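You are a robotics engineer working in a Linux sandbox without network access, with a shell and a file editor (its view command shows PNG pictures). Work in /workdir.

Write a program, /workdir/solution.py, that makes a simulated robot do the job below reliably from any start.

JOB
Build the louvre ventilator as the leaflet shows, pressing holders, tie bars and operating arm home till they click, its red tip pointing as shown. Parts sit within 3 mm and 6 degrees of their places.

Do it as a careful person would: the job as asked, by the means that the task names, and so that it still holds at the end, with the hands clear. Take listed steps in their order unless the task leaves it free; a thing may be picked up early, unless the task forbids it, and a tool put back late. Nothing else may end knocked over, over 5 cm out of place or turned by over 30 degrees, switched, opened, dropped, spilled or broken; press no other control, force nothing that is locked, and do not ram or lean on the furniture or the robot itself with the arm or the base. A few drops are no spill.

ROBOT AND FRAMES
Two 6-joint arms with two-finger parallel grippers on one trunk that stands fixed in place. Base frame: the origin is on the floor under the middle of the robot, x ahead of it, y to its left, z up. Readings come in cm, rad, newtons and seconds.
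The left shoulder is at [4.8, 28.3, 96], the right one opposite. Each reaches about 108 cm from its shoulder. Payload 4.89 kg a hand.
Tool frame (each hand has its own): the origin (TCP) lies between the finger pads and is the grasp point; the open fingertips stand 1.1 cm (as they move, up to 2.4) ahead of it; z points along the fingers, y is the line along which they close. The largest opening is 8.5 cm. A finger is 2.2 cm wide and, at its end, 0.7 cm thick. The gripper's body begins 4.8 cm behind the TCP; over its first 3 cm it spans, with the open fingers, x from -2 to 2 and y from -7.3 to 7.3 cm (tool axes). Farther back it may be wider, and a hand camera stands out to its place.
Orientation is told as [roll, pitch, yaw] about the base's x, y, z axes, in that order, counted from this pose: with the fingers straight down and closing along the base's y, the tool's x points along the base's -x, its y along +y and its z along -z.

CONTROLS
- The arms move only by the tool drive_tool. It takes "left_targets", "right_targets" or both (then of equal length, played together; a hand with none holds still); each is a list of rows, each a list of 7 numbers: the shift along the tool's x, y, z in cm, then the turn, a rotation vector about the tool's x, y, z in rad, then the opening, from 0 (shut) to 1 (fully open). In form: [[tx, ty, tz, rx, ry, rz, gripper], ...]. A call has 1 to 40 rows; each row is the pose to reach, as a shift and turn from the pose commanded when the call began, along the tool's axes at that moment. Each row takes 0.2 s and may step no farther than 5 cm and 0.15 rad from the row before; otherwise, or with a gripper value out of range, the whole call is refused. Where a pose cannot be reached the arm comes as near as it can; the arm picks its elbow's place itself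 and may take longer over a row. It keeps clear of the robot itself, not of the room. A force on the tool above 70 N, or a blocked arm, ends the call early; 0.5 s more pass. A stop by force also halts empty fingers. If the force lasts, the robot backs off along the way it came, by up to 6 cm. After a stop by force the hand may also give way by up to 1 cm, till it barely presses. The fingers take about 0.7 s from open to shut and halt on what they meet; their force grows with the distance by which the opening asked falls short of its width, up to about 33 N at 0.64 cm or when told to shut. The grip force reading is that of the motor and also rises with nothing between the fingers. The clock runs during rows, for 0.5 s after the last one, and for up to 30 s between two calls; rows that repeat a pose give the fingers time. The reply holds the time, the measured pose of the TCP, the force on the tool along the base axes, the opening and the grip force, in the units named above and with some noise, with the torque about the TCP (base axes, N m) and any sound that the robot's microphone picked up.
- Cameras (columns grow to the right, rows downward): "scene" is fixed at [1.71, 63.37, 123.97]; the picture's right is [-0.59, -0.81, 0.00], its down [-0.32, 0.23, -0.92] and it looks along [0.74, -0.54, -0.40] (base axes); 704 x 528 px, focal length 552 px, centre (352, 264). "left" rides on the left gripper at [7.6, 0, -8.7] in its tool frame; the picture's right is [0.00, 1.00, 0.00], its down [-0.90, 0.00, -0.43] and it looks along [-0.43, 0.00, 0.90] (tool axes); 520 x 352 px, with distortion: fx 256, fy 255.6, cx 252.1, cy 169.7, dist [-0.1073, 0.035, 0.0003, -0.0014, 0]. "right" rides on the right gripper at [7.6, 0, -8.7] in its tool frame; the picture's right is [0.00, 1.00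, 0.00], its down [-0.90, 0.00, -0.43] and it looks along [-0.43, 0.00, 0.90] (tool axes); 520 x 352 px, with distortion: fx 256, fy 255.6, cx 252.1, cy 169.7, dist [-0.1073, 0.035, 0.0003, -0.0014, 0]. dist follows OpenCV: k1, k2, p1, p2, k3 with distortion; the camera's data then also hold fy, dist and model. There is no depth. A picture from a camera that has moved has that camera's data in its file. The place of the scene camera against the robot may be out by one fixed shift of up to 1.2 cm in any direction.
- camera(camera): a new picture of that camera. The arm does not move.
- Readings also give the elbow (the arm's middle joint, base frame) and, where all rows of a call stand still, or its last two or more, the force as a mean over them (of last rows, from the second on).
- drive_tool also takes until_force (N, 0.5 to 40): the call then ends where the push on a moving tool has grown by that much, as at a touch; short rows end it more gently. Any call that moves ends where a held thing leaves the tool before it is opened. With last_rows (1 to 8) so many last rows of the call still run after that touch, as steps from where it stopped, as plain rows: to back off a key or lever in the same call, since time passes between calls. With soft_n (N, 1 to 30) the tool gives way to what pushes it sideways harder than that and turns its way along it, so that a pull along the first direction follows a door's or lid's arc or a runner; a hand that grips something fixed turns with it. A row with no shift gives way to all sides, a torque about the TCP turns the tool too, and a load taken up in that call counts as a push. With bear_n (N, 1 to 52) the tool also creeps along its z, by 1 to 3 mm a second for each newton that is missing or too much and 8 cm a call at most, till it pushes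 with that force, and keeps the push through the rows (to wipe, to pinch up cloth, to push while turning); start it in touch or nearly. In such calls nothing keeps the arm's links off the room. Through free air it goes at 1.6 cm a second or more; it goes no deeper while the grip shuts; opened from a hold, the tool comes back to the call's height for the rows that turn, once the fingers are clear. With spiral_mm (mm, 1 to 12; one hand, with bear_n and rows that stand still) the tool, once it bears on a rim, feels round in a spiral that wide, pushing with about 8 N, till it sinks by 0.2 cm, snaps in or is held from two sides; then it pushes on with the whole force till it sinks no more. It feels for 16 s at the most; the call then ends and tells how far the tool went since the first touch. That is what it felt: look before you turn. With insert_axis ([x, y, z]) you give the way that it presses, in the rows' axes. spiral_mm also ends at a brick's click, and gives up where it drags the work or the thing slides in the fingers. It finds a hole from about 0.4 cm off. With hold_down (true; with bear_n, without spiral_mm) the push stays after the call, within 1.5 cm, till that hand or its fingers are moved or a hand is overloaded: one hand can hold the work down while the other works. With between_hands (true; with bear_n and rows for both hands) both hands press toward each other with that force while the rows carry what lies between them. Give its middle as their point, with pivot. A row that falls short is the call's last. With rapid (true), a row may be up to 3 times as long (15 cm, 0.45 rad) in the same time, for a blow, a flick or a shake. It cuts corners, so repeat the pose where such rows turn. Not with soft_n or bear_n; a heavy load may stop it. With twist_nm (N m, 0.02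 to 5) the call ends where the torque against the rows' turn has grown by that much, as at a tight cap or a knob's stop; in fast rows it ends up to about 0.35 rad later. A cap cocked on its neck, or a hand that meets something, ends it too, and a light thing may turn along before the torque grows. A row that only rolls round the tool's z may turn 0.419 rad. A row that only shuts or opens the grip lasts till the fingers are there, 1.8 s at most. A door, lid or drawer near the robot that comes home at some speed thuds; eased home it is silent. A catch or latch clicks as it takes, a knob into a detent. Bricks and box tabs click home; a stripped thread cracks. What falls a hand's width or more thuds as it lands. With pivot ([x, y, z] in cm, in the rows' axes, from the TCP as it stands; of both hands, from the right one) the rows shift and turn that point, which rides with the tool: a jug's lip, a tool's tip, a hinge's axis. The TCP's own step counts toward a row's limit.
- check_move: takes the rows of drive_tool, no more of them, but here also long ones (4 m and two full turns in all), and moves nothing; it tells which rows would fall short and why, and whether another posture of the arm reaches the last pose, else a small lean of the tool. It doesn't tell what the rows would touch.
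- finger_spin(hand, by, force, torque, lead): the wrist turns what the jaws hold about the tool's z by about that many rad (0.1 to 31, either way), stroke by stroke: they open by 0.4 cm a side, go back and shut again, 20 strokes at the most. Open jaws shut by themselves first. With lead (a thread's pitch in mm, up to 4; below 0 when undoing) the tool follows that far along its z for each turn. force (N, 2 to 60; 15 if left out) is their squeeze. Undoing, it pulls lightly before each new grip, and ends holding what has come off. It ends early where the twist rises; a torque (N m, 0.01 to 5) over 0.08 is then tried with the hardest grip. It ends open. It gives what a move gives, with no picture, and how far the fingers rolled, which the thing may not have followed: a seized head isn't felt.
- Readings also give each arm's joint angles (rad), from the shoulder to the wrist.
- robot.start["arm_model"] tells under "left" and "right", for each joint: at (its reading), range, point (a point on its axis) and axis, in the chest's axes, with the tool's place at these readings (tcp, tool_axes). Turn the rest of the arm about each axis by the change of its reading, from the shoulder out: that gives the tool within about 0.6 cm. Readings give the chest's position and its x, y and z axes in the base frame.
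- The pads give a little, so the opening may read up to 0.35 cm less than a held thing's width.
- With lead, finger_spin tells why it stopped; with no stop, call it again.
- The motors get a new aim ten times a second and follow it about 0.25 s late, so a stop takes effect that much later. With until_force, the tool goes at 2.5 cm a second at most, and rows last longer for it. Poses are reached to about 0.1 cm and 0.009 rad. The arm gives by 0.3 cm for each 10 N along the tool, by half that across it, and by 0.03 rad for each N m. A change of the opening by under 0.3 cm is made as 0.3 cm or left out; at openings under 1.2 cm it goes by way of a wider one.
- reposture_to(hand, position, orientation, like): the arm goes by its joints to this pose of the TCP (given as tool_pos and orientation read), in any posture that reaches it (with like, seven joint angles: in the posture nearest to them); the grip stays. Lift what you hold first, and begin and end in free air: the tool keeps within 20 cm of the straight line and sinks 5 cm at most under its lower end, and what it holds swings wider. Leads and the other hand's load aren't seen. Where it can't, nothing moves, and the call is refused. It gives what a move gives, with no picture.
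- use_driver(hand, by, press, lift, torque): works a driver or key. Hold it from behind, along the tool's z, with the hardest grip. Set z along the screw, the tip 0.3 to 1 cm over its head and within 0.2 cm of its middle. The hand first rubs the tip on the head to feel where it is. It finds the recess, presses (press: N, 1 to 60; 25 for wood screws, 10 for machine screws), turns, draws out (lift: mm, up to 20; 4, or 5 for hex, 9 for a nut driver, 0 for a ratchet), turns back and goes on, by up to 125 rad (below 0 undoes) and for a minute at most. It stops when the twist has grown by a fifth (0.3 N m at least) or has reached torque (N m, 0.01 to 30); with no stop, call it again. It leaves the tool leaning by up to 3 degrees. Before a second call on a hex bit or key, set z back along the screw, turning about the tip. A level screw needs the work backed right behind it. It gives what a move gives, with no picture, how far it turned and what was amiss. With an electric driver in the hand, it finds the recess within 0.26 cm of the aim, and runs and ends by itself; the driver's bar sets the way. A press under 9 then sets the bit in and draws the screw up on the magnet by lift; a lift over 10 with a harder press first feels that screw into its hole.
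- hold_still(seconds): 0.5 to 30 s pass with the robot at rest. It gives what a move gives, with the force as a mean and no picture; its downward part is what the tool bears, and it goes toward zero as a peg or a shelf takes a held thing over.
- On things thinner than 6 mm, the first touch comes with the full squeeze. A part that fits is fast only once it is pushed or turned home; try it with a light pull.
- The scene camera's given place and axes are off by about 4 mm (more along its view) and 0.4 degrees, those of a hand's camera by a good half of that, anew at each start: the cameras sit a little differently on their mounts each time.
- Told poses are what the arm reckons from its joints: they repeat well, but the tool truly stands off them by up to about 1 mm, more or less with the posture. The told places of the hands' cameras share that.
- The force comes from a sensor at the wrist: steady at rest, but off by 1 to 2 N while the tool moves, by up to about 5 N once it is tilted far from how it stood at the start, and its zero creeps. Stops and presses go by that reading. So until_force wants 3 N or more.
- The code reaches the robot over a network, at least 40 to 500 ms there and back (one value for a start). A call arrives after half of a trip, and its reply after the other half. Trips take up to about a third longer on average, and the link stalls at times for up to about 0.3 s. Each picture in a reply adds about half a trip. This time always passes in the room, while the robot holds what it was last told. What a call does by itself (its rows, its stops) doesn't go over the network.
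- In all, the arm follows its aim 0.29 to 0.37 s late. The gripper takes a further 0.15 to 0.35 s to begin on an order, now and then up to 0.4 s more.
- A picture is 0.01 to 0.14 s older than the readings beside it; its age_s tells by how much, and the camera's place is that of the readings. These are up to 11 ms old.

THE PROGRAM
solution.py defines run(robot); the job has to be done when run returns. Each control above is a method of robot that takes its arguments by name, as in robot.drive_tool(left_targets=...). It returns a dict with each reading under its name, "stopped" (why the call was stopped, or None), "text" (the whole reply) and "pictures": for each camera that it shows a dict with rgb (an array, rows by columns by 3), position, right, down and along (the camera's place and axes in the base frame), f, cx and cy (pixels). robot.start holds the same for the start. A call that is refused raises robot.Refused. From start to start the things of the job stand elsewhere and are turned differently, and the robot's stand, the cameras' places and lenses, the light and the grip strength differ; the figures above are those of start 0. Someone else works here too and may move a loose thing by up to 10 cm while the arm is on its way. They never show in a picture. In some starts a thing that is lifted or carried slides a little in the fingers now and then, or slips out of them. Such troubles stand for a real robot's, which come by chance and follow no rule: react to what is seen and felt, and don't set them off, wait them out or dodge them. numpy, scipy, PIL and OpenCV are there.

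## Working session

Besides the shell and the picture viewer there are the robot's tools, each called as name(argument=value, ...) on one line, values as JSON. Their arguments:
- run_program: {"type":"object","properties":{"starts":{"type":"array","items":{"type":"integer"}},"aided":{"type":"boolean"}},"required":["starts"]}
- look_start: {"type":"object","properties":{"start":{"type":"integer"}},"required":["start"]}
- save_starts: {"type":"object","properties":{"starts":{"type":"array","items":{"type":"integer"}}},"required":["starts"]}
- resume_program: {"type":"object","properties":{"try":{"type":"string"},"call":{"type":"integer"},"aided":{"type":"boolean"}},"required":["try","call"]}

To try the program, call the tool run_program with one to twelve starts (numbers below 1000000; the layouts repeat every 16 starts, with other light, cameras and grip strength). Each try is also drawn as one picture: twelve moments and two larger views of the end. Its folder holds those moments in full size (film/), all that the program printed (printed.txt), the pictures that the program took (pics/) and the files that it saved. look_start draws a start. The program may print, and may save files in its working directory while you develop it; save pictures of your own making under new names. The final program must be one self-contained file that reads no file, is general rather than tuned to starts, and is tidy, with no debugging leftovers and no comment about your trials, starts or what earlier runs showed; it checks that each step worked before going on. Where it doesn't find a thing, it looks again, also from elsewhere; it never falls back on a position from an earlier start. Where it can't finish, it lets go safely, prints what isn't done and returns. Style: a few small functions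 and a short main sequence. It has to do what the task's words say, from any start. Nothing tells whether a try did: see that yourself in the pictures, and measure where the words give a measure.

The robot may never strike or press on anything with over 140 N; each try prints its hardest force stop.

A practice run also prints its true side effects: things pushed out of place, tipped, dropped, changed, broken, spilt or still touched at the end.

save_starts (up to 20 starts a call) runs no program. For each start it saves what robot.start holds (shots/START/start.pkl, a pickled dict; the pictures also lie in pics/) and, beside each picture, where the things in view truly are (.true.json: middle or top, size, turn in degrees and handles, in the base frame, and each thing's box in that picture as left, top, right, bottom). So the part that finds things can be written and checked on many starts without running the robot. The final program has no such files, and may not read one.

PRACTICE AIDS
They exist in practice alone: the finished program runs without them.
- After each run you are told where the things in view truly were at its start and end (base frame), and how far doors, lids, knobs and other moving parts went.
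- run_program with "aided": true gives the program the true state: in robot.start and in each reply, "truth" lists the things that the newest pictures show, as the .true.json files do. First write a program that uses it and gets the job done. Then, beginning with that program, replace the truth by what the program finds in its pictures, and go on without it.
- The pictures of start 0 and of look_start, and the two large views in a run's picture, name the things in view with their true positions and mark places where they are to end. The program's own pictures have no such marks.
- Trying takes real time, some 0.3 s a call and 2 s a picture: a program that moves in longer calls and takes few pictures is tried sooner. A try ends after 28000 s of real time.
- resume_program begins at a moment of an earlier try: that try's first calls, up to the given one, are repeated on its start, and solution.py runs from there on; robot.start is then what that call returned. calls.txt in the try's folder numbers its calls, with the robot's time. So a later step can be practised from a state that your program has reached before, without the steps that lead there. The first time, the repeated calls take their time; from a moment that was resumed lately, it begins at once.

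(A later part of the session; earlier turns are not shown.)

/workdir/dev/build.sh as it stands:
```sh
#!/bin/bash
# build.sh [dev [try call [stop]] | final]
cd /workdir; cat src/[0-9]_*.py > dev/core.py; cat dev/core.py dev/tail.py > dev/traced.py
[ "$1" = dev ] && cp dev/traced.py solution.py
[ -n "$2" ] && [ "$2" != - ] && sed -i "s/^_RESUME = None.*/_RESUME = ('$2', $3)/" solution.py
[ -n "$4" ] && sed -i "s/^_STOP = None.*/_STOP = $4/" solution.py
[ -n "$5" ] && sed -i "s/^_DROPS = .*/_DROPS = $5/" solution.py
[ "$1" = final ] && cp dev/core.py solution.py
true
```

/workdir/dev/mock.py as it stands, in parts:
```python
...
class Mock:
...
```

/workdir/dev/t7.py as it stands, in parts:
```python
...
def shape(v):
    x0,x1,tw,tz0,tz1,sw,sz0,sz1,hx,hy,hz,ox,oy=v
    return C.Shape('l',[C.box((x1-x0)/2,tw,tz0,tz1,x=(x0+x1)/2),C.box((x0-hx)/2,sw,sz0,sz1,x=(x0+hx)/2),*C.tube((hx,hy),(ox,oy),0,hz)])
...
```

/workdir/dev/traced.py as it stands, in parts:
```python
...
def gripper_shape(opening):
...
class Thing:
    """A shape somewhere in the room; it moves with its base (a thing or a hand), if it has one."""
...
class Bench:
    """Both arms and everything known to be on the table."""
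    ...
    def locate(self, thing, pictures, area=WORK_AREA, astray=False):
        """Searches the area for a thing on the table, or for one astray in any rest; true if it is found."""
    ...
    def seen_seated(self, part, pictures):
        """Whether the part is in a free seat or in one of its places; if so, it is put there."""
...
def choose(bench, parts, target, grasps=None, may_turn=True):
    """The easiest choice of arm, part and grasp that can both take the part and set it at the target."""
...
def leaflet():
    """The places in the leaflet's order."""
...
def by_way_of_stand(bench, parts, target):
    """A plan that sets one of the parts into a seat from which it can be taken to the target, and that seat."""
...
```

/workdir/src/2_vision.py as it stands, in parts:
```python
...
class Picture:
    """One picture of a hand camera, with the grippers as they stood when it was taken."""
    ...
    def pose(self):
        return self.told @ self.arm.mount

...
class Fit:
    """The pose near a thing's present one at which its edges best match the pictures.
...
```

```bash
cd /workdir && cat src/1_shapes.py
```

```text
"""Builds the louvre ventilator: holders, slats, tie bars and operating arm, in the leaflet's order.

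Every thing is a known set of boxes. It is found by matching the edges of those boxes to the
pictures of the hand cameras, and it is looked at again just before it is taken or fitted.
Lengths are in cm, angles in rad, forces in N; a pose is a 4 x 4 matrix in the base frame.
"""
import collections
import contextlib
import functools
import itertools

import cv2
import numpy as np
from numpy.linalg import inv, norm
from scipy import ndimage, optimize
from scipy.spatial.transform import Rotation

TABLE = 74.0
PITCH = 6.7          # from socket to socket along a row
ROW = 11.3           # from the middle of the frame to a row of sockets
FULL_OPENING = 8.5


# ---------------------------------------------------------------- poses

def pose(position=(0, 0, 0), turn=(0, 0, 0)):
    matrix = np.eye(4)
    matrix[:3, :3] = Rotation.from_rotvec(turn).as_matrix()
    matrix[:3, 3] = position
    return matrix


def shift(x=0.0, y=0.0, z=0.0):
    return pose((x, y, z))


def roll(angle):
    return pose(turn=(angle, 0, 0))


def pitch(angle):
    return pose(turn=(0, angle, 0))


def yaw(angle):
    return pose(turn=(0, 0, angle))


def carry(matrix, points):
    return np.asarray(points, float) @ matrix[:3, :3].T + matrix[:3, 3]


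def turn_of(matrix):
    return Rotation.from_matrix(matrix[:3, :3]).as_rotvec()


def unit(vectors):
    return vectors / (norm(vectors, axis=-1, keepdims=True) + 1e-12)


# ---------------------------------------------------------------- shapes

def box(half_x, half_y, bottom, top, x=0.0, y=0.0):
    return [(x - half_x, y - half_y, bottom), (x + half_x, y + half_y, top)]


def tube(outer, inner, bottom, top, x=0.0, y=0.0):
    """Four walls round an upright rectangular hole; outer and inner are half sizes."""
    thick, middle = np.subtract(outer, inner) / 2, np.add(outer, inner) / 2
    return [wall for side in (1, -1) for wall in (
        box(thick[0], outer[1], bottom, top, x + side * middle[0], y),
        box(inner[0], thick[1], bottom, top, x, y + side * middle[1]))]


class Shape:
    """A solid made of boxes, with points along its edges.

    paints name the colour of some of its boxes; holes are the middles and radii of round rims;
    within the box bevelled its edges are too soft to be seen.
    """

    def __init__(self, name, boxes, paints=(), holes=(), bevelled=box(0, 0, 0, 0)):
        self.name, self.paints = name, paints
        self.low, self.high = np.array(boxes, float).transpose(1, 0, 2)
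        edges = [edge for corners in zip(self.low, self.high) for edge in self.box_edges(*corners)]
        points, tangents = (np.vstack(column) for column in zip(*edges))
        corner = self.is_corner(points, tangents) & ~((points > bevelled[0]) & (points < bevelled[1])).all(1)
        rims = [self.hole_edge(*hole) for hole in holes]
        self.points = np.vstack([points[corner]] + [rim[0] for rim in rims])
        self.tangents = np.vstack([tangents[corner]] + [rim[1] for rim in rims])

    @staticmethod
    def box_edges(low, high):
        for axis, *ends in itertools.product(range(3), (low, high), (low, high)):
            length = high[axis] - low[axis]
            count = int(3.5 * np.sqrt(length)) + 1
            points = np.empty((count, 3))
            points[:, axis] = low[axis] + length * (np.arange(count) + 0.8) / (count + 0.6)
            for other, end in zip(((axis + 1) % 3, (axis + 2) % 3), ends):
                points[:, other] = end[other]
            yield points, np.tile(np.eye(3)[axis], (count, 1))

    @staticmethod
    def hole_edge(middle, radius):
        angles = np.linspace(0, 2 * np.pi, 12, endpoint=False)
        outward = np.c_[np.cos(angles), np.sin(angles), 0 * angles]
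        return middle + radius * outward, np.cross((0, 0, 1), outward)

    def is_corner(self, points, tangents):
        """Tells true edges from seams: one or three of the four quarters round them are solid."""
        first, second = np.roll(tangents, 1, 1), np.roll(tangents, 2, 1)
        solid = sum(self.distances(points + 0.01 * (a * first + b * second)) == 0
                    for a, b in itertools.product((1, -1), repeat=2))
        return solid % 2 == 1

    def distances(self, points):
        beyond = np.maximum(self.low - points[:, None], points[:, None] - self.high)
        return norm(np.maximum(beyond, 0), axis=2).min(1)


SOCKETS = [(row * ROW, k * PITCH) for row in (1, -1) for k in (2, 1, 0, -1, -2)]
TAB = (-5.0, -18.0)

FRAME = Shape('frame', [
    *tube((14.27, 18.97), (12.92, 17.03), 0, 3.55),
    *(box(1.61, 17.03, 0, 0.3, x=side * 11.31) for side in (1, -1)),
    *(wall for place in SOCKETS for wall in tube((1.49, 1.11), (0.84, 0.48), 0.3, 2.2, *place)),
    box(0.6, 0.25, 3.55, 4.8, *TAB)], paints=[('dark', 0), ('dark', 1), ('dark', 2), ('dark', 3)])
HOLDER = Shape('holder', [
    box(0.8, 0.45, 0, 1.6), box(1.1, 0.69, 1.6, 2.0), box(0.2, 0.25, 2.0, 9.9),
    box(1.1, 0.22, 2.0, 9.72, y=0.47), box(1.1, 0.22, 2.0, 9.72, y=-0.47), box(0.17, 0.17, 9.9, 10.9)],
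    paints=[('grey', 3), ('grey', 4)], bevelled=box(1.2, 0.68, 9.2, 9.95))
SLAT = Shape('slat', [box(11.0, 0.2, 0, 7.6)], paints=[('green', 0)])
BAR = Shape('tie bar', [box(15.0, 0.7, 0, 1.0)], paints=[('grey', 0)],
            holes=[((k * PITCH, 0, z), 0.25) for k in range(-2, 3) for z in (0.0, 1.0)])
LEVER = Shape('operating arm', [
    box(1.65, 0.77, 0.08, 1.42, x=6.27), box(1.72, 0.42, 0.45, 1.22, x=2.9),
    *tube((1.18, 0.79), (0.66, 0.31), 0, 1.55)], paints=[('red', 0), ('dark', 1), ('dark', 3)])
BLOCK = Shape('block', [box(12.0, 4.2, 0, 2.1)], paints=[('brown', 0)])
RACK = Shape('rack', [box(0.9, 9.45, 0, 2.9, x=side * 7.0) for side in (1, -1)])


def lying(shape, turn):
    """The pose of a shape, turned so, that lies on a level top with its middle over the origin."""
    points = carry(turn, shape.points)
    return pose(-(points.min(0) + points.max(0) * (1, 1, 0)) / (2, 2, 1)) @ turn


# The ways in which each kind of part can lie with its length along x.
LYING = {shape: [lying(shape, roll(k * np.pi / 2) @ pitch(np.pi / 2 * (shape is HOLDER))) for k in quarter_turns]
         for shape, quarter_turns in ((HOLDER, (1, 0)), (SLAT, (1,)), (BAR, (0, 1, 2)), (LEVER, (0, 1, 2)))}

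# The seats in which each kind of part can rest on each stand.
SEATS = {
    (HOLDER, BLOCK): [shift(5.0 * k, 2.3 * side, 0.5) for k in range(-2, 3) for side in (1, -1)],
    (SLAT, RACK): [shift(0, 4.0 * k, 0.8) for k in range(-2, 3)],
    (BAR, BLOCK): [shift(x, 0, 2.1) @ yaw(heading) for heading in (0, np.pi / 2) for x in (0, -7, 7)],
    (BAR, RACK): [shift(0, y, 2.9) for y in (-6, 6)],
    (LEVER, BLOCK): [shift(x, 0, 2.1) @ yaw(k * np.pi / 4) @ way
                     for way in LYING[LEVER][:2] for x in (0, -6, 6) for k in range(8)],
}


def fingertip(opening):
    """How far the fingertips stand ahead of the TCP."""
    return np.sqrt(5.75 ** 2 - (opening / 2 - 0.57) ** 2) - 3.3


@functools.lru_cache(maxsize=None)
def gripper_shape(opening):
    tip, half = fingertip(opening), opening / 2
    fingers = [link for side in (1, -1) for link in (
        box(1.1, 0.37, tip - 3.75, tip, y=side * (half + 0.37)),
        box(0.8, 0.6, tip - 3.75, tip - 1.9, y=side * (half + 0.8)),
        box(1.4, 0.9, tip - 4.15, tip - 3.75, y=side * (half + 0.9)),
        box(1.4, 1.25, tip - 4.6, tip - 4.15, y=side * (half + 1.25)),
        box(1.95, 1.3 + 0.15 * half, tip - 5.6, tip - 4.6, y=side * (1.8 + 0.85 * half)),
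        box(1.95, 1.85 + 0.14 * half, tip - 6.6, tip - 5.6, y=side * (2.35 + 0.59 * half)),
        box(1.95, 2.0 + half / 8, -9.5, tip - 6.6, y=side * (half * 0.125 + 4.3)))]
    return Shape('gripper', [*fingers, box(3.6, 3.9, -19.0, -7.0), box(2.0, 1.8, -11.5, -7.6, x=7.9)])


class Thing:
    """A shape somewhere in the room; it moves with its base (a thing or a hand), if it has one."""

    def __init__(self, shape, where, base=None):
        self.shape = shape
        self.put(where, base)

    def put(self, where, base):
        self.base = base
        self.local = where if base is None else inv(base.pose) @ where

    @property
    def pose(self):
        return self.local if self.base is None else self.base.pose @ self.local

    @property
    def outline(self):
        return carry(self.pose, self.shape.points)

    @property
    def middle(self):
        return carry(self.pose, (self.shape.low.min(0) + self.shape.high.max(0)) / 2)

    @property
    def upright(self):
        return self.pose[2, 2] > 0.75

    def distance(self, points, limit):
        """The least distance from the points to this thing, or the limit if that is less."""
        points = carry(inv(self.pose), points)
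        low, high = self.shape.low.min(0) - limit, self.shape.high.max(0) + limit
        points = points[((points > low) & (points < high)).all(1)]
        return min(limit, self.shape.distances(points).min()) if len(points) else limit

    def gap(self, other, limit):
        return min(self.distance(other.outline, limit), other.distance(self.outline, limit))

    def hides(self, points, eye, margin=-0.01):
        """Which of the points this thing, grown by the margin, hides from the eye."""
        back = inv(self.pose)
        points = carry(back, points)
        sight = (carry(back, eye) - points + 1e-9)[:, None]
        first = (self.shape.low - margin - points[:, None]) / sight
        second = (self.shape.high + margin - points[:, None]) / sight
        enter, leave = np.minimum(first, second).max(2), np.maximum(first, second).min(2)
        before_lens = 1 - 2.5 / norm(sight, axis=2)
        return (np.minimum(leave, before_lens) > np.maximum(enter, 0)).any(1)
```

```bash
cd /workdir && cat src/2_vision.py; cat dev/state.py; cat dev/tail.py
```

```text
# ---------------------------------------------------------------- vision

FINE = 0.25          # pixels between the samples across an edge
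CELL = 0.35          # cm between the places that a search tries
SHARP = 0.73         # the frame's support in the pictures of a clear camera
CHANCE = 0.3         # the support that edges get where there are none
WORK_AREA = (50.0, 122.0, -72.0, 66.0)

# Where each paint begins and is full, in log brightness, red-green and green-blue against the table.
PAINTS = {'dark': (0, -0.45, -0.85), 'grey': (2, -0.03, -0.12), 'green': (1, -0.08, -0.16),
          'brown': (1, 0.02, 0.08), 'red': (1, 0.35, 0.7)}


class Picture:
    """One picture of a hand camera, with the grippers as they stood when it was taken."""

    def __init__(self, data, arm, grippers):
        self.arm, self.grippers = arm, grippers
        self.rgb = np.asarray(data['rgb'], np.float32)
        self.focal = np.array([data['f'], data.get('fy', data['f'])])
        self.centre = np.array([data['cx'], data['cy']])
        self.lens = np.array(data.get('dist', np.zeros(5)), float)
        axes = np.array([data['right'], data['down'], data['along']], float).T
        self.told = pose(data['position'], Rotation.from_matrix(axes).as_rotvec())
        self.channels = self.rgb @ np.float32([[0.33, 0.8, 0], [0.34, -0.8, 0.8], [0.33, 0, -0.8]])
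        grain = np.median(norm(np.diff(self.channels, axis=1), axis=2))
        self.faint = max(2.5, 0.9 * grain)

    @property
    def pose(self):
        return self.told @ self.arm.mount

    def project(self, points, mount=None):
        camera = self.pose if mount is None else self.told @ mount
        seen = carry(inv(camera), points)
        x, y = (np.clip(seen[..., k] / np.maximum(seen[..., 2], 0.5), -1.6, 1.6) for k in (0, 1))
        k1, k2, p1, p2, k3 = self.lens
        square = x * x + y * y
        radial = 1 + square * (k1 + square * (k2 + square * k3))
        return self.centre + self.focal * np.stack([
            x * radial + 2 * p1 * x * y + p2 * (square + 2 * x * x),
            y * radial + 2 * p2 * x * y + p1 * (square + 2 * y * y)], -1)

    def shows(self, points, things=()):
        """Which of the points lie in the picture, hidden neither by a gripper nor by the things."""
        pixels, eye = self.project(points), self.pose[:3, 3]
        shown = ((pixels > 4) & (pixels < np.array(self.rgb.shape[1::-1]) - 5)).all(1)
        shown &= (points - eye) @ self.pose[:3, 2] > 3
        for thing in (*self.grippers, *things):
            shown[shown] = ~thing.hides(points[shown], eye, 0.1 if thing in self.grippers else -0.01)
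        return shown

    def edge_strength(self, pixels, normals, reach):
        """Offsets along each normal, and how clearly an edge peaks at each of them (0 to 1)."""
        offsets = FINE * np.arange(-round(reach / FINE) - 3, round(reach / FINE) + 4)
        lines = pixels[:, None] + offsets[:, None] * normals[:, None]
        along = normals[:, None, ::-1] * (1, -1)
        values = sum(sample(self.channels, lines + k * along, cv2.INTER_CUBIC) for k in (-1, 0, 1)) / 3
        slope = norm(values[:, 4:] - values[:, :-4], axis=2)
        before, here, after = slope[:, :-2], slope[:, 1:-1], slope[:, 2:]
        peak = (here >= before) & (here > after)
        vertex = 0.5 * (before - after) / np.minimum(before - 2 * here + after, -1e-6)
        return offsets[3:-3] + FINE * vertex * peak, peak * here ** 2 / (here ** 2 + (2 * self.faint) ** 2)

    def tints(self):
        """Log brightness, red-green and green-blue of each pixel, less those of the table."""
        red, green, blue = np.log(cv2.GaussianBlur(self.rgb, (0, 0), 0.7) + 6).transpose(2, 0, 1)
        tints = np.dstack([(red + green + blue) / 3, red - green, green - blue])
        table = grid((62, 105, -55, 55), 1.5, TABLE).reshape(-1, 3)
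        table = table[self.shows(table)]
        on_table = sample(tints, self.project(table)[None])[0] if len(table) > 50 else tints.reshape(-1, 3)
        return tints - np.median(on_table[on_table[:, 0] >= np.median(on_table[:, 0])], axis=0)

    def paint(self, name):
        channel, none, full = PAINTS[name]
        amount = np.clip((self.tints[..., channel] - none) / (full - none), 0, 1)
        return amount if name in ('dark', 'red') else amount * (1 - self.paint('dark'))


def sample(image, pixels, method=cv2.INTER_LINEAR):
    return cv2.remap(image, pixels.astype(np.float32), None, method, borderMode=cv2.BORDER_REPLICATE)


def grid(area, step, height):
    x, y = np.meshgrid(np.arange(area[0], area[1], step), np.arange(area[2], area[3], step), indexing='ij')
    return np.dstack([x, y, np.full_like(x, height, float)])


class Fit:
    """The pose near a thing's present one at which its edges best match the pictures.

    spread tells how far it may be off along and about its own axes, or those of the pose axes
    (0: not at all); members are the things that move with it, scene those that may hide it,
    and rivals those whose edges could be taken for its own.
    count tells how many points on its edges are in view, support (0 to about 1) how well they match
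    for cameras of that clarity, and weakest the same for the edges that tell about the least sure value.
    """

    def __init__(self, thing, pictures, scene, spread, members=(), axes=None, rivals=()):
        self.start = thing.pose if axes is None else axes
        self.pose = thing.pose
        self.free = np.flatnonzero(spread)
        self.spread = np.array(spread, float)[self.free]
        self.values = np.zeros(len(self.free))
        self.views = [view for view in (self.view(picture, [thing, *members], scene, rivals) for picture in pictures)
                      if len(view[1]) >= 6]
        self.count = sum(len(points) for _, points, _ in self.views)
        self.support = self.weakest = 0.0
        if self.count:
            self.pivot = np.vstack([points for _, points, _ in self.views]).mean(0) * (axes is None)
            outcomes = []
            for self.values in self.sweep():
                for reach in (2.5, 1.5, 1.0):
                    self.refine(reach)
                outcomes.append((self.support - 0.01 * norm(self.values / self.spread), self.values))
            self.values = max(outcomes, key=lambda outcome: outcome[0])[1]
            self.refine(1.0)
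            self.pose = self.pose_at(self.values) @ inv(self.start) @ self.pose
            clarity = sum(len(points) * picture.arm.clarity for picture, points, _ in self.views) / self.count
            self.support, self.weakest = self.support / clarity, self.weakest / clarity

    @property
    def evidence(self):
        """How much the edges match in all; this tells apart two rests that differ only in a few of them."""
        return self.count * (self.support - CHANCE)

    def view(self, picture, things, scene, rivals):
        """The edge points that the picture shows and their directions, in the axes of the fit."""
        points = np.vstack([thing.outline for thing in things])
        tangents = np.vstack([thing.shape.tangents @ thing.pose[:3, :3].T for thing in things])
        end_on = np.abs((unit(points - picture.pose[:3, 3]) * tangents).sum(1)) > 0.96
        shown = picture.shows(points, {*things, *scene}) & ~end_on
        for rival in rivals:
            shown &= ~rival.hides(points, picture.pose[:3, 3], 0.5)
        return picture, carry(inv(self.start), points[shown]), tangents[shown] @ self.start[:3, :3]

    def pose_at(self, values):
        full = np.zeros(6)
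        full[self.free] = values
        return self.start @ pose(self.pivot + full[:3], full[3:]) @ pose(-self.pivot)

    def across_edges(self):
        """For each picture: the points' pixels, their normals, and their travel per free value."""
        here = self.pose_at(self.values)
        for picture, points, tangents in self.views:
            pixels = picture.project(carry(here, points))
            along = unit(picture.project(carry(here, points + 0.02 * tangents)) - pixels)
            normals = along[:, ::-1] * (1, -1)
            travel = [((picture.project(carry(self.pose_at(self.values + step), points)) - pixels) * normals).sum(1)
                      for step in 1e-4 * np.eye(len(self.free))]
            yield picture, pixels, normals, np.array(travel).T / 1e-4

    def sweep(self):
        """Values worth refining: the present ones, and the best on a grid of the three that tell most."""
        views = list(self.across_edges())
        travel = np.vstack([view[3] for view in views])
        spans = np.percentile(np.abs(travel), 85, axis=0) * self.spread
        swept = np.argsort(-spans)[:3]
        steps = np.clip(np.ceil(spans[swept] / 0.9), 1, 14).astype(int)
        tries = np.array(list(itertools.product(*(np.linspace(-1, 1, 2 * n + 1) for n in steps))))
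        reach = min(45, np.ceil(spans[swept].sum()) + 2)
        strength = np.vstack([picture.edge_strength(pixels, normals, reach)[1]
                              for picture, pixels, normals, _ in views])
        some = np.random.default_rng(0).permutation(len(travel))[:600]
        width = max(1.3, 1.4 * (spans[swept] / steps).max()) / FINE
        hill = (np.arange(-int(width), int(width) + 1) / width) ** 2
        strength = ndimage.grey_dilation(strength[some], structure=-hill[None]).astype(np.float32)
        strength[:, [0, -1]] = strength.mean()
        moves = (tries * self.spread[swept] / FINE).astype(np.float32) @ travel[some][:, swept].T.astype(np.float32)
        columns = np.clip(moves + strength.shape[1] / 2, 0, strength.shape[1] - 1).astype(np.int16)
        scores = strength[np.arange(len(some)), columns].mean(1).reshape(2 * steps + 1)
        peaks = np.flatnonzero(scores == ndimage.maximum_filter(scores, 3))
        peaks = peaks[np.argsort(-scores.flat[peaks])[:4]]
        starts = np.zeros((len(peaks) + 1, len(self.free)))
        starts[1:, swept] = tries[peaks] * self.spread[swept]
        return starts

    def refine(self, reach):
        """Pairs each point with the clearest edge within reach and solves for the free values."""
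        self.matches, rows = [], []
        for (picture, pixels, normals, travel), view in zip(self.across_edges(), self.views):
            offsets, strength = picture.edge_strength(pixels, normals, 1.5 * reach)
            best = np.arange(len(pixels)), (strength * np.exp(-0.5 * (offsets / reach) ** 2)).argmax(1)
            self.matches.append((picture, view[1], pixels + offsets[best][:, None] * normals, normals, strength[best]))
            rows.append(np.c_[travel, offsets[best], strength[best]])
        travel, offsets, strength = np.split(np.vstack(rows), [-2, -1], axis=1)
        step, prior = np.zeros((len(self.free), 1)), np.diag(4 / self.spread ** 2)
        for _ in range(6):
            weighted = travel * strength / (1 + ((offsets - travel @ step) / (0.4 * reach)) ** 2)
            step = np.linalg.solve(weighted.T @ travel + prior, weighted.T @ offsets - prior @ self.values[:, None])
        self.values = self.values + step[:, 0]
        matched = strength * np.exp(-0.5 * ((offsets - travel @ step) / 0.6) ** 2)
        telling = np.abs(travel) + 0.02 * np.abs(travel).mean(0) + 1e-9
        self.support = float(matched.mean())
        self.weakest = float(((matched * telling).sum(0) / telling.sum(0)).min())


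def calibrate(arm, frame, pictures, scene):
    """Finds from views of the frame how the camera truly sits on the hand and how clear it is; places the frame."""
    fits = [Fit(frame, [picture], scene, (1.2, 1.2, 0.4, 0.012, 0.012, 0.03)) for picture in pictures]
    fits = [fit for fit in fits if fit.count > 150 and fit.support > 0.42]
    matches = [fit.matches[0] for fit in fits]

    def placed(values):
        return frame.pose @ pose((*values[:2], 0), (0, 0, values[2])), pose(values[3:6], values[6:])

    def misses(values):
        where, mount = placed(values)
        return np.concatenate([((picture.project(carry(where, points), mount) - pixels) * normals).sum(1) * strength
                               for picture, points, pixels, normals, strength in matches]
                              + [values[3:] / np.repeat((1.0, 0.02), 3)])

    if len(matches) < 3:
        return False
    where, arm.mount = placed(optimize.least_squares(misses, np.zeros(9), loss='cauchy', f_scale=0.4, x_scale='jac').x)
    arm.clarity = np.clip(arm.clarity * np.median([fit.support for fit in fits]) / SHARP, 0.7, 1.0)
    frame.put(where, None)
    return True


def plan_view(pictures, area, height, layer):
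    """A layer of the pictures as seen from straight above at that height, averaged over them."""
    places = grid(area, CELL, height)
    total, weight = 0, 0.3
    for picture in pictures:
        few = places[::4, ::4]
        shown = picture.shows(few.reshape(-1, 3)).reshape(few.shape[:2])
        shown = ndimage.binary_erosion(shown, border_value=1).repeat(4, 0).repeat(4, 1)
        shown = shown[:places.shape[0], :places.shape[1]] * (45 / norm(places - picture.pose[:3, 3], axis=2)) ** 2
        total, weight = total + shown * layer(picture, picture.project(places)), weight + shown
    return total / weight


def edge_layer(picture, pixels):
    """Edges as complex numbers: twice the angle of their normal, and their clearness as size."""
    above = sample(cv2.GaussianBlur(picture.channels, (0, 0), 0.6), pixels)
    slope = (np.gradient(above, axis=0) + 1j * np.gradient(above, axis=1))
    edges = (slope ** 2).sum(2) / ((np.abs(slope) ** 2).sum(2) + (2.5 * picture.faint) ** 2)
    return ndimage.gaussian_filter(edges, 0.6)


def paint_map(pictures, area, height, name):
    """Where a paint shows at that height; wide stretches of grey are paper, not parts."""
    amount = plan_view(pictures, area, height, lambda picture, pixels: sample(picture.paint(name), pixels))
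    return amount - ndimage.grey_opening(ndimage.gaussian_filter(amount, 1), 11).clip(0, amount) * (name == 'grey')


def probes(things):
    """Places about the origin, by height and kind, where the things show an edge or a paint from above."""
    edges, paints = collections.defaultdict(list), collections.defaultdict(list)
    for thing in things:
        shape, outline = thing.shape, thing.outline
        tangents = np.abs(shape.tangents @ thing.pose[:3, :3].T)
        upper = ~thing.hides(outline + (0, 0, 0.05), thing.middle + (0, 0, 1e4), 0.02)
        upper &= (tangents[:, 2] < 0.7) & (tangents[:, :2].min(1) < 0.1)
        for point, tangent in zip(outline[upper], tangents[upper]):
            edges[round(2 * point[2]) / 2, -1 if tangent[0] > 0.5 else 1].append(point[:2])
        up = np.abs(thing.pose[2, :3]).argmax()
        for paint, index in shape.paints:
            low, high = shape.low[index], shape.high[index]
            inset = np.minimum(0.5, 0.4 * (high - low))
            sides = list(np.linspace(low + inset, high - inset, 4).T)
            sides[up] = [high[up] if thing.pose[2, up] > 0 else low[up]]
            for point in carry(thing.pose, list(itertools.product(*sides))):
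                paints[round(2 * point[2]) / 2, paint].append(point[:2])
    most = max(len(points) for points in edges.values())
    return ({key: points[::1 + most // 50] for key, points in edges.items() if len(points) > 0.2 * most},
            {key: points[::1 + len(points) // 110 * 2] for key, points in paints.items()})


def summed(layer, places, heading):
    """For every cell, the sum of the layer over the places about it, turned by the heading."""
    cells = np.rint(np.array(places) @ yaw(heading)[:2, :2].T / CELL).astype(int)
    rim = np.abs(cells).max()
    padded, total = np.pad(layer.astype(np.float32), rim), np.zeros(layer.shape, np.float32)
    for row, column in cells + rim:
        total += padded[row:row + layer.shape[0], column:column + layer.shape[1]]
    return total


def search(thing, members, pictures, area, rest):
    """The likeliest poses in the area for the thing, if it lies in that rest pose over the table."""
    before = thing.pose, thing.base
    thing.put(shift(z=TABLE) @ rest, None)
    edges, paints = probes([thing, *members])
    radius = norm(np.vstack([part.outline for part in (thing, *members)])[:, :2], axis=1).max()
    thing.put(*before)
    edge_maps = {height: plan_view(pictures, area, height, edge_layer) for height in {key[0] for key in edges}}
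    paint_maps = {key: paint_map(pictures, area, *key) for key in paints}
    whole_turn = thing.shape in (LEVER, HOLDER) or np.abs(rest[2, :3]).max() < 0.9999
    best = chosen = 0
    for heading in np.arange(0, np.pi * (1 + whole_turn), min(0.12, 0.55 / radius)):
        edge = sum(summed(sign * (edge_maps[height] * np.exp(-2j * heading)).real, places, heading)
                   for (height, sign), places in edges.items()) / sum(map(len, edges.values()))
        score = 0.1 + np.maximum(edge, 0)
        for name in {key[1] for key in paints}:
            keys = [key for key in paints if key[1] == name]
            paint = sum(summed(paint_maps[key], paints[key], heading) for key in keys)
            score = score * paint / sum(len(paints[key]) for key in keys)
        best, chosen = np.maximum(best, score), np.where(score > best, heading, chosen)
    peaks = np.argwhere((best == ndimage.maximum_filter(best, 9)) & (best > 0.002))
    peaks = sorted(map(tuple, peaks), key=lambda cell: -best[cell])[:40]
    places = grid(area, CELL, TABLE)
    return [shift(*places[cell]) @ yaw(chosen[cell]) @ rest for cell in peaks]


def perches(shape):
    """How a fallen part may rest, with the ways in which it may be turned there.

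    Its ends lie on the table, the block, the slats, the pins, or higher. A holder may also stand,
    and a slat may lean on something, with its edge on the table, the rack or the frame.
    """
    length = np.ptp(shape.points, axis=0).max()
    rises = np.arange(0, 0.6 * length, 1.2)
    rises = [*rises, *-rises[1:]] if shape in (HOLDER, LEVER) else rises
    slopes = [shift(z=low + abs(rise) / 2) @ pitch(np.arcsin(rise / length))
              for low in (0, 2.1, 10.2, 11.4) for rise in rises if low + abs(rise) < 16]
    standing = [(shift(z=low), [np.eye(4)]) for low in (0, 2.1) if shape is HOLDER]
    leaning = [(shift(z=low), [lying(shape, roll(angle))])
               for low in (2.9, 0, 3.55) for angle in np.linspace(0, np.pi / 2, 9) if shape is SLAT]
    return leaning + [(slope, LYING[shape][:2]) for slope in slopes] + standing

"""state(TRY, call) -> bench, places from a run's states.pkl"""
import sys,pickle,numpy as np
sys.path.insert(0,'/workdir/dev')
import core
from core import *
np.set_printoptions(precision=2, suppress=True, linewidth=200)
class Mock:
    def __init__(s): s.start=pickle.load(open('/workdir/shots/0/start.pkl','rb'))
SH={s.name: s for s in (FRAME, HOLDER, SLAT, BAR, LEVER, BLOCK, RACK)}
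def p6(T):
    h = np.arctan2(T[1, 0], T[0, 0])
    return np.r_[T[:3, 3], np.degrees(turn_of(T @ yaw(-h))[:2]), np.degrees(h)].round(2)
def state(tr,call=None):
    D=pickle.load(open(f'/workdir/runs/{tr}/states.pkl','rb')); d=D[max(D) if call is None else call]
    places=leaflet(); b=Bench(Mock(),places)
    b.things=[Thing(SH[n],T) for n,T,_ in d['things']]
    for t,(_,_,k) in zip(b.things,d['things']): t.base=None if k is None else b.things[k]
    b.frame,b.far_limit=b.things[d['frame']],d['far']
    for a,m in zip(b.arms,d['mounts']): a.mount=m; a.pose=a.parking; a.width=8.5
    for p,k in zip(places,d['parts']): p.part=None if k is None else b.things[k]
    return b,places


# ================================================================ DEV TAIL
import pickle as _pickle, time as _time, traceback as _tb
np.set_printoptions(precision=2, suppress=True, linewidth=200)
_LOG = []
_STATE = {'n': 0, 'truth': None, 't': 0}
_HOOKS = []


def _log(*a):
    _LOG.append(f"[{_STATE['n']}] " + ' '.join(str(x) for x in a))


def _p6(T):
    h = np.arctan2(T[1, 0], T[0, 0])
    return np.r_[T[:3, 3], np.degrees(turn_of(T @ yaw(-h))[:2]), np.degrees(h)].round(2)


class _Recorder:
    def __init__(s, robot):
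        s.robot, s.start, s.Refused, s.rec = robot, robot.start, robot.Refused, []

    def __getattr__(s, name):
        def call(**kw):
            r = getattr(s.robot, name)(**kw)
            _STATE['n'] += 1
            _STATE['t'] = r.get('t', _STATE['t'])
            if r.get('truth'):
                _STATE['truth'] = r['truth']
            lite = dict(r)
            lite['pictures'] = {k: {a: b for a, b in v.items() if a != 'rgb'} for k, v in (r.get('pictures') or {}).items()}
            s.rec.append((name, kw, lite))
            if name != 'camera':
                for line in r['text'].splitlines():
                    if line.startswith('heard') or 'reach' in line or 'short' in line:
                        _log('   TEXT', line[:200])
            return r
        return call


def _wrap(owner, name, after):
    plain = getattr(owner, name) if not isinstance(owner, dict) else owner[name]

    def wrapped(*a, **k):
        t0 = _time.process_time()
        try:
            r = plain(*a, **k)
        except Trouble as e:
            _log('!!', name, type(e).__name__, e)
            raise
        after(r, _time.process_time() - t0, *a, **k)
        return r
    if isinstance(owner, dict):
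        owner[name] = wrapped
    else:
        setattr(owner, name, wrapped)


_fit_init = Fit.__init__


def _fit(self, thing, pictures, scene, spread, members=(), axes=None, rivals=()):
    before = thing.pose
    _fit_init(self, thing, pictures, scene, spread, members, axes, rivals)
    tr = ''
    if _STATE['truth'] and thing.shape in (HOLDER, SLAT, BAR):
        mid = carry(self.pose, (0, 0, {HOLDER: 5.5, SLAT: 3.8, BAR: 0.5}[thing.shape]))
        near = [x for x in _STATE['truth'] if norm(x['centre'] - mid) < 2.2 and x['name'].endswith(thing.shape.name)]
        tr = near and f"ERR {(mid - near[0]['centre']).round(2)} {near[0]['tilt']}" or ''
    if self.support > 0.5 or len(pictures) < 3 or thing.base: _log('   fit', thing.shape.name, f'p{len(self.views)}/{len(pictures)} n{self.count} s{self.support:.2f} w{self.weakest:.2f}',
         _p6(self.pose), 'd', np.r_[self.pose[:3, 3] - before[:3, 3], np.degrees(turn_of(self.pose @ inv(before)))].round(2), tr)
    for hook in _HOOKS:
        hook(self, thing, pictures, scene, members)


Fit.__init__ = _fit


def _drove(r, dt, arm, poses, *a, **k):
    _log('  drive', arm.name[0], _p6(arm.pose @ inv(DOWN)), 'miss', (arm.pose[:3, 3] - poses[-1][:3, 3]).round(2), 'F', arm.load[:3].round(1), arm.load[3:].round(2),
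         f'w {arm.width:.2f}', arm.stopped or '')


_wrap(Arm, 'drive', _drove)
_G = globals()
_wrap(_G, 'choose', lambda r, dt, *a, **k: r and _log('choose', r and (r.arm.name, _p6(r.part.pose), 'hold', _p6(r.grasp.hold @ inv(DOWN)), round(r.flip, 1), *((r.first_arm.name, _p6(r.part.pose @ r.first_grasp.hold @ inv(DOWN))) if r.first_arm is not r.arm else ())), f'{dt:.1f}s'))
for _n in ('take', 'line_up', 'feel_in', 'push_down', 'set_down', 'nudge', 'straighten', 'pass_over', 'lay_aside', 'put_away', 'bring_in', 'press_home', 'is_seated', 'measure_hold', 'calibrate'):
    if _n in _G:
        _wrap(_G, _n, lambda r, dt, *a, _n=_n, **k: _log(' ' + _n, r if isinstance(r, (bool, float, np.bool_)) else '', f'{dt:.1f}s'))
_wrap(_G, 'fill', lambda r, dt, bench, place, attempt: _log('FILLED', place.name, _p6(place.part.pose), f"t {_STATE['t']:.0f}"))
_wrap(Bench, 'locate', lambda r, dt, bench, thing, *a, **k: _log(' locate', thing.shape.name, r, _p6(thing.pose), f'{dt:.1f}s'))
_wrap(Bench, 'post_watcher', lambda r, dt, *a, **k: _log(' watcher', r, f'{dt:.1f}s'))
_wrap(Bench, 'seen_seated', lambda r, dt, bench, thing, *a, **k: _log(' seen_seated', r, _p6(thing.pose), f'{dt:.1f}s'))
_SHAPES = {s.name: s for s in (FRAME, HOLDER, SLAT, BAR, LEVER, BLOCK, RACK)}


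def _dump(bench, places):
    ix = lambda t: None if t is None else bench.things.index(t)
    return dict(things=[(t.shape.name, t.local, ix(t.base)) for t in bench.things], frame=ix(bench.frame),
                mounts=[a.mount for a in bench.arms], clar=[a.clarity for a in bench.arms], parts=[ix(p.part) for p in places], far=bench.far_limit)


def _restore(bench, places, d):
    bench.things = [Thing(_SHAPES[n], T) for n, T, _ in d['things']]
    for t, (_, _, b) in zip(bench.things, d['things']):
        t.base = None if b is None else bench.things[b]
    bench.frame, bench.far_limit = bench.things[d['frame']], d['far']
    for a, m in zip(bench.arms, d['mounts']):
        a.mount, a.opening, a.clarity = m, min(a.width, 8.5), d.get('clar', [1, 1])[a is bench.arms[1]]
    for p, k in zip(places, d['parts']):
        p.part = None if k is None else bench.things[k]


_DUMPS = {}
_RESUME = None  # RESUME
_STOP = None  # STOP
_DROPS = []  # DROPS
_plain_fill, _plain_survey, _plain_install = fill, Bench.survey, install


def install(bench, plan, place):
    arm, part = plan.arm, plan.part
    if not _DROPS or _DROPS[0][0] != part.shape.name:
        return _plain_install(bench, plan, place)
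    if len(_DROPS[0]) > 4 and bench.places.index(place) < _DROPS[0][4]:
        return _plain_install(bench, plan, place)
    _, fraction, turn, aside, *_ = (*_DROPS.pop(0), 0)
    on_view = Thing(part.shape, place.view @ place.target(bench.frame) @ yaw(plan.flip))
    way = bench.route(arm, arm.within_reach(lifted(tool_for(arm, on_view.pose), on_view)))
    if aside:
        arm.drive([tool_for(arm, part.pose @ shift(0, aside, 0))])
    else:
        bench.travel(arm, way[int(fraction * (len(way) - 1))])
    if turn:
        arm.drive([tool_for(arm, part.pose @ roll(np.radians(turn)))])
    _log('DROP', _p6(part.pose))
    arm.part = None
    part.put(part.pose, None)
    arm.set_opening(5.0)
    if turn:
        arm.drive([shift(z=5) @ pose(arm.pose[:3, 3]) @ DOWN])
    raise Moved(part, 'was dropped on purpose')


def fill(bench, place, attempt):
    if not place.part and not attempt:
        _DUMPS[_STATE['n']] = _dump(bench, bench.places)
    if place.part or _STOP is not None and bench.places.index(place) >= _STOP:
        return
    _plain_fill(bench, place, attempt)


def _survey(bench):
    if _RESUME is None:
        return _plain_survey(bench)
    _STATE['n'] = _RESUME[1]
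    _restore(bench, bench.places, _pickle.load(open(f'/workdir/runs/{_RESUME[0]}/states.pkl', 'rb'))[_RESUME[1]])
    while _DROPS and _DROPS[0][1] == 'flip':
        name = _DROPS.pop(0)[0]
        for t in bench.things:
            if t.shape.name == name and t.base is None:
                t.put(t.pose @ inv(LYING[t.shape][0]) @ LYING[t.shape][2], None)


Bench.survey = _survey
_plain_draw = draw_frame_nearer


def draw_frame_nearer(*a):
    if _RESUME is None:
        _plain_draw(*a)


_plain_look_for = Bench.look_for


def _look_for(bench, *a, **k):
    try:
        return _plain_look_for(bench, *a, **k)
    except Trouble:
        _STATE['lost'] = _STATE.get('lost', 0) + 1
        if _STATE['lost'] >= 2:
            raise RuntimeError('lost twice')
        raise


Bench.look_for = _look_for
_run = run


def run(robot):
    rec = _Recorder(robot)
    t0 = _time.time()
    if _DROPS == ['mix']:
        rng = np.random.default_rng(int(abs(robot.start['left_tool_pos'][0] * 1000 + robot.start['right_tool_pos'][1] * 77)))
        _DROPS[:] = [('slat', round(rng.uniform(0.1, 0.9), 2), 0, round(rng.choice((0, 0, -0.45, 0.45, -0.25, 0.25)), 2), int(rng.integers(10, 15)))]
        print(_DROPS)
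    try:
        _run(rec)
    except Exception:
        _log(_tb.format_exc())
        print(_tb.format_exc()[-700:])
    finally:
        print(f"calls {_STATE['n']} t {_STATE['t']:.0f} real {_time.time() - t0:.0f} cpu {_time.process_time():.0f}")
        open('trace.txt', 'w').write('\n'.join(_LOG) + '\n')
        if type(robot).__name__ != 'Replay':
            start = dict(robot.start)
            start.pop('pictures', None)
            _pickle.dump((start, rec.rec), open('record.pkl', 'wb'))
            _pickle.dump(_DUMPS, open('states.pkl', 'wb'))
```

```bash
cd /workdir && cat src/3_arms.py; ls dev/data/drop_*; cat dev/drops_.py
```

```text
# ---------------------------------------------------------------- arms

DOWN = pitch(np.pi)                      # fingers straight down, camera on the robot's side
CAMERA = shift(7.6, 0, -8.7) @ pitch(-0.4453)
REACH = 80.6                             # shoulder to wrist, a little short of the stretched arm
ROLL_LIMIT = 2.98
LINK_RADII = np.array([4.5, 7.5, 3.0, 5.5, 7.0, 7.0, 7.0, 6.0, 6.0, 6.0, 7.5, 7.5])
ABOVE_ALL = TABLE + 13.0                 # a little over the tallest part
SLACK = 1.15                             # how much wider than a part the fingers open to take it
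EASE = 0.7                               # and to let it go


class Trouble(Exception):
    """A step did not work."""


class Moved(Trouble):
    """A thing is no longer where it was."""

    def __init__(self, thing, how='is not where it was'):
        super().__init__(f'the {thing.shape.name} {how}')
        self.thing = thing


def between(start, goal, fraction):
    step = inv(start) @ goal
    return start @ pose(fraction * step[:3, 3], fraction * turn_of(step))


def subdivided(start, poses, stride=4.0):
    """The way from start through the poses, in steps that one row may take."""
    way = []
    for goal in poses:
        step = inv(start) @ goal
        count = int(max(norm(step[:3, 3]) / stride, norm(turn_of(step)) / 0.125)) + 1
        way += [between(start, goal, k / count) for k in range(1, count + 1)]
        start = goal
    return way


def sweep(start, goal, long_way):
    """Poses from start to goal that turn about the vertical, so that what is held stays upright."""
    relative = goal @ inv(start)
    *_, z, w = Rotation.from_matrix(relative[:3, :3]).as_quat(canonical=True)
    spin = 2 * np.arctan2(z, w)
    rest = turn_of(yaw(-spin) @ relative)
    spin -= long_way * np.copysign(2 * np.pi, spin)
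    offset = goal[:3, 3] - start[:3, 3]
    count = int(max(norm(offset) / 3.6, (abs(spin) + norm(rest)) / 0.115)) + 1
    return [pose(start[:3, 3] + t * offset) @ yaw(t * spin) @ pose(turn=t * rest) @ pose(turn=turn_of(start))
            for t in np.linspace(0, 1, count + 1)]


class Arm:
    """One arm: its readings, what it can reach, and its plain moves."""

    def __init__(self, robot, name):
        self.robot, self.name = robot, name
        self.side = 1 if name == 'left' else -1
        self.shoulder = np.add(robot.start['chest position'], (6.0, 42.0 * self.side, 0.0))
        self.parking = shift(52, 52 * self.side, 106) @ DOWN
        self.mount, self.clarity = np.eye(4), 0.75
        self.opening = FULL_OPENING
        self.part, self.part_width, self.origin = None, 0.0, None
        self.clicks = 0
        self.read(robot.start)

    def read(self, reply):
        turn = Rotation.from_euler('xyz', reply[f'{self.name}_orientation']).as_rotvec()
        self.pose = pose(reply[f'{self.name}_tool_pos'], turn) @ DOWN
        self.load = np.array([*reply[f'{self.name}_force'], *reply[f'{self.name}_moment']], float)
        self.width = reply[f'{self.name}_gripper_width']
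        self.stopped = reply['stopped']
        self.clicks += any(line.startswith('heard') and ('snap' in line or 'click' in line)
                           for line in reply['text'].splitlines())

    def gripper(self, tool=None, opening=None):
        opening = np.clip(self.width if opening is None else opening, 0, FULL_OPENING)
        return Thing(gripper_shape(round(float(opening), 1)), self.pose if tool is None else tool)

    def posture(self, tool):
        """For a pose of the tool: the reach to spare, the last joint's angle, and points on the arm."""
        tip, ahead = tool[:3, 3], tool[:3, 2]
        third = tip - 24.2 * ahead
        flat = (third - self.shoulder)[:2]
        swing = np.arctan2(flat[1], flat[0]) + self.side * np.arcsin(13.4 / max(norm(flat), 14))
        across = np.array([-np.sin(swing), np.cos(swing), 0])
        link = unit(np.cross(ahead, across))
        second = third - 10 * link
        first = second + 13.4 * self.side * across
        span, outward = norm(first - self.shoulder), unit(first - self.shoulder)
        along = (42.5 ** 2 - 39.2 ** 2 + span ** 2) / (2 * span)
        elbow = self.shoulder + along * outward + np.sqrt(max(42.5 ** 2 - along ** 2, 0)) * np.cross(outward, across)
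        points = np.array([tip, tip - 6 * ahead, (tool @ CAMERA)[:3, 3], tip - 15 * ahead, third, second,
                           *np.linspace(first, elbow, 5), elbow - 13.8 * self.side * across])
        return REACH - span, np.arctan2(tool[:3, 1] @ link, -tool[:3, 0] @ link), points

    def spare(self, tool):
        """The reach to spare at a pose; below zero if the arm or its last joint cannot get there."""
        spare, angle, _ = self.posture(tool)
        return min(spare, 20 * (ROLL_LIMIT - abs(angle)), 40 * (0.9 - abs(tool[1, 2])))

    def within_reach(self, tool):
        """The pose, drawn level toward the shoulder as far as needed to reach it."""
        for _ in range(3):
            inward = unit((self.shoulder - tool[:3, 3]) * (1, 1, 0))
            tool = pose(inward * 1.1 * max(0, 0.3 - self.posture(tool)[0])) @ tool
        return tool

    def gap(self, tool, other, other_tool=None):
        """The room between this arm, with its tool at that pose, and the other arm."""
        mine, theirs = self.posture(tool)[2], other.posture(other.pose if other_tool is None else other_tool)[2]
        return (norm(mine[:, None] - theirs, axis=2) - LINK_RADII[:, None] - LINK_RADII).min()

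    def drive(self, poses, hold=2, stride=4.0, **options):
        """Moves the tool through the poses and stays for some rows; false if it was stopped."""
        way = subdivided(self.pose, poses, stride)
        way += way[-1:] * hold
        while way:
            steps = [inv(self.pose) @ goal for goal in way[:40]]
            steps = list(itertools.takewhile(lambda step: norm(turn_of(step)) < 1.5, steps))
            rows = [[*map(float, (*step[:3, 3], *turn_of(step))), self.opening / FULL_OPENING] for step in steps]
            try:
                self.read(self.robot.drive_tool(**{f'{self.name}_targets': rows}, **options))
            except self.robot.Refused as refusal:
                raise Trouble(f'a move of the {self.name} arm was refused: {refusal}')
            self.check_hold()
            if self.stopped:
                return False
            way = subdivided(self.pose, way[len(steps):], stride + 0.5)
        return True

    def move(self, poses, **options):
        """A drive that nothing should stop."""
        if not self.drive(poses, **options):
            raise Trouble(f'the {self.name} arm was stopped: {self.stopped}')

    def settle(self, goal, points=((0, 0, 0),), tolerance=0.05, tries=4):
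        """Moves to the goal, and again until the points (in the tool's axes) are as near as asked."""
        for _ in range(tries):
            self.move([goal])
            if norm((carry(self.pose, points) - carry(goal, points)) * (1, 1, 0.4), axis=1).max() < tolerance:
                return

    def check_hold(self):
        if self.part and (self.width < self.part_width - 0.25 or 'left the tool' in str(self.stopped)):
            part, self.part = self.part, None
            part.put(part.pose, None)
            raise Moved(part, 'has slipped out of the fingers')

    def set_opening(self, opening):
        self.opening = opening
        self.drive([self.pose])

    def rise(self, height):
        """Straight up as far as the arm reaches, then drawn in toward the shoulder."""
        self.drive([self.within_reach(shift(z=z) @ self.pose) for z in np.linspace(0, height, 4)[1:]], stride=2.5)

    def withdraw(self, margin=0.5):
        """Takes the hand, and what it holds, up above all things."""
        lowest = min(thing.outline[:, 2].min() for thing in (self.gripper(), self.part) if thing)
        if lowest < ABOVE_ALL + margin:
            self.rise(ABOVE_ALL + margin - lowest)

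    def release(self, where, base):
        """Opens the fingers a little, leaving the part there, and withdraws."""
        part, self.part = self.part, None
        part.put(where, base)
        self.set_opening(self.part_width + EASE)
        self.withdraw()


dev/data/drop_041_start55.pkl
dev/data/drop_041_start72.pkl
dev/data/drop_041_start73.pkl
dev/data/drop_041_start74.pkl
dev/data/drop_041_start75.pkl
dev/data/drop_041_start76.pkl
dev/data/drop_041_start77.pkl
dev/data/drop_041_start78.pkl
dev/data/drop_041_start79.pkl
dev/data/drop_041_start80.pkl
dev/data/drop_041_start81.pkl
dev/data/drop_041_start82.pkl
import sys,re,glob,os,pickle,cv2,numpy as np
ims=[]
for name in sys.argv[2:]:
    f=f'/workdir/runs/{sys.argv[1]}_start{name}'
    n=int(re.match(r'\[(\d+)\]',next(l for l in open(f+'/trace.txt') if 'DROP' in l))[1])
    s,rec=pickle.load(open(f+'/record.pkl','rb'))
    files=[x for x in sorted(glob.glob(f+'/pics/*.png'),key=lambda x:int(os.path.basename(x).split('_')[0])) if not os.path.basename(x).startswith('000')]
    calls=[k+1 for k,r in enumerate(rec) if r[0]=='camera']; files=dict(zip(calls,files[len(files)-len(calls):]))
    for c in [c for c in calls if c>n][:3]:
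        im=cv2.imread(files[c])[::-1,::-1]
        im=np.clip(im*(190/np.percentile(im,95)),0,255).astype(np.uint8).copy(); cv2.putText(im,f'{name} {c}',(3,14),0,.5,(0,255,255)); ims.append(im[40:320])
cv2.imwrite('/workdir/view/a.png',np.vstack([np.hstack(ims[i:i+3]) for i in range(0,len(ims),3)]))
```

```bash
cd /workdir/dev && ./build.sh >/dev/null; cat > i_.py <<'EOF'
"""i_.py N...: offline search + plan for the dropped lever"""
import sys,pickle,time,numpy as np, state as S, core as m
def load(n):
    d,pics,poses=pickle.load(open(f'/workdir/dev/data/drop_041_start{n}.pkl','rb'))
    places=m.leaflet(); b=m.Bench(S.Mock(),places)
    b.things=[m.Thing(S.SH[k],T) for k,T,_ in d['things']]
    for t,(_,_,k) in zip(b.things,d['things']): t.base=None if k is None else b.things[k]
    b.frame,b.far_limit=b.things[d['frame']],d['far']
    for p,k in zip(places,d['parts']): p.part=None if k is None else b.things[k]
    for a,mo,c,T in zip(b.arms,d['mounts'],d['clar'],poses): a.mount,a.clarity,a.pose,a.width=mo,c,T,8.5
    out=[]
    for p in pics:
        T=p['told']
        data=dict(rgb=p['rgb'],f=p['focal'][0],fy=p['focal'][1],cx=p['centre'][0],cy=p['centre'][1],dist=p['lens'],position=T[:3,3],right=T[:3,0],down=T[:3,1],along=T[:3,2])
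        out.append(m.Picture(data,b.arms[p['arm']],[m.Thing(m.gripper_shape(8.5),g[0]) for g in p['grippers']]))
    return b,places,out
if __name__=='__main__':
  for n in sys.argv[1:]:
    b,places,pics=load(n)
    lever=next(t for t in b.things if t.shape is m.LEVER)
    x,y,_=lever.middle; half=14+np.ptp(lever.shape.points,axis=0).max()/2
    t0=time.time()
    ok=b.seen_seated(lever,pics); how='seated'
    if not ok: ok=b.locate(lever,pics,(x-half,x+half,y-half,y+half),True); how='astray'
    t1=time.time()
    f=m.Fit(lever,pics,b.things,(0.3,0.3,0.3,0.05,0.05,0.05))
    print(n,ok,how,S.p6(lever.pose),'axis',lever.pose[:3,0],'s %.2f w %.2f n %d'%(f.support,f.weakest,f.count),'%.0fs'%(t1-t0),flush=True)
    if ok:
        target=places[-1].target(b.frame)
        plan=m.choose(b,[lever],target); via=''
        if not plan:
            try: plan,seat=m.by_way_of_stand(b,[lever],target); via='via stand'
            except m.Trouble as e: via=str(e)
        print('   plan',bool(plan),via,plan and (plan.first_arm.name,plan.arm.name,S.p6(lever.pose@plan.first_grasp.hold@m.inv(m.DOWN))),'%.0fs'%(time.time()-t1),flush=True)
        pickle.dump(lever.pose,open(f'/tmp/lev{n}.pkl','wb'))
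EOF
(python i_.py 72 78 55 74 75 76 > /tmp/a.txt 2>&1 &) ; python i_.py 80 82 73 77 79 81 > /tmp/b.txt 2>&1; sleep 20; cat /tmp/a.txt /tmp/b.txt; python drops_.py 041 72 78 80 82 73
```

```text
72 True astray [  72.31  -15.94   74.38  -21.63    4.24 -102.2 ] axis [-0.2  -0.91  0.38] s 0.72 w 0.70 n 469 21s
   plan True via stand ('right', 'right', array([ 71.25, -20.77,  79.62, -21.63,   4.24,  77.8 ])) 1s
78 True astray [ 75.11 -20.36  76.4    8.91  -2.83  56.66] axis [0.54 0.83 0.16] s 0.73 w 0.67 n 468 18s
   plan True  ('right', 'right', array([ 74.95, -20.85,  79.51,   8.91,  -2.83,  56.66])) 0s
55 True astray [  67.47  -36.02   74.81  -58.38  -68.7  -129.97] axis [-0.64 -0.77  0.01] s 0.68 w 0.66 n 379 16s
   plan True  ('right', 'left', array([ 62.32, -40.95,  77.37,  18.47, -15.66,  50.1 ])) 0s
74 True astray [ 77.25 -21.95  74.81   2.46  88.65  88.46] axis [0.03 1.   0.  ] s 0.73 w 0.70 n 424 18s
   plan True via stand ('right', 'left', array([ 77.98, -21.79,  77.07,   0.07,  -1.32,  88.46])) 2s
75 True astray [ 68.48 -53.25  74.73  87.38  -9.72  -6.12] axis [ 0.99 -0.11  0.01] s 0.64 w 0.61 n 400 16s
   plan True  ('right', 'left', array([ 75.47, -54.68,  77.29,   0.79,  24.63, 172.92])) 0s
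76 True astray [ 70.71 -33.34  74.8  -73.03  54.74 142.83] axis [-0.8   0.6  -0.01] s 0.65 w 0.61 n 386 16s
   plan True  ('right', 'left', array([ 65.52, -28.36,  77.17, -16.38, -19.76, -36.57])) 0s
80 True astray [ 64.4  -14.37  76.41   9.64  -3.21  42.91] axis [0.72 0.67 0.16] s 0.71 w 0.66 n 420 21s
   plan True  ('right', 'right', array([ 64.23, -14.9 ,  79.5 ,   9.64,  -3.21,  42.91])) 0s
82 True astray [  74.99  -21.03   75.1   -33.67  -85.   -100.77] axis [-0.17 -0.91  0.38] s 0.69 w 0.68 n 429 21s
   plan True  ('right', 'left', array([ 73.12, -26.45,  80.05,   2.71,  -1.46,  79.67])) 0s
73 True astray [  72.57  -21.1    74.12   -0.71   -0.03 -162.58] axis [-0.95 -0.3   0.  ] s 0.74 w 0.73 n 425 26s
   plan False no way to bring the operating arm to its place None 11s
77 True astray [  75.3   -32.89   74.76  -82.9   -40.04 -152.06] axis [-0.88 -0.47  0.08] s 0.66 w 0.62 n 441 17s
   plan True  ('right', 'left', array([ 68.79, -35.37,  77.75,   8.01, -19.  ,  28.86])) 0s
79 True astray [ 75.01 -11.18  74.04  -1.01   0.5  -91.28] axis [-0.02 -1.    0.02] s 0.81 w 0.78 n 411 5s
   plan True  ('right', 'right', array([ 75.04, -11.13,  77.19,  -1.01,   0.5 , -91.28])) 0s
81 True astray [ 70.73 -25.93  76.08   0.08  -1.25  62.63] axis [0.46 0.89 0.01] s 0.68 w 0.65 n 410 19s
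   plan True  ('right', 'right', array([ 70.66, -25.93,  79.23,   0.08,  -1.25,  62.63])) 0s
```

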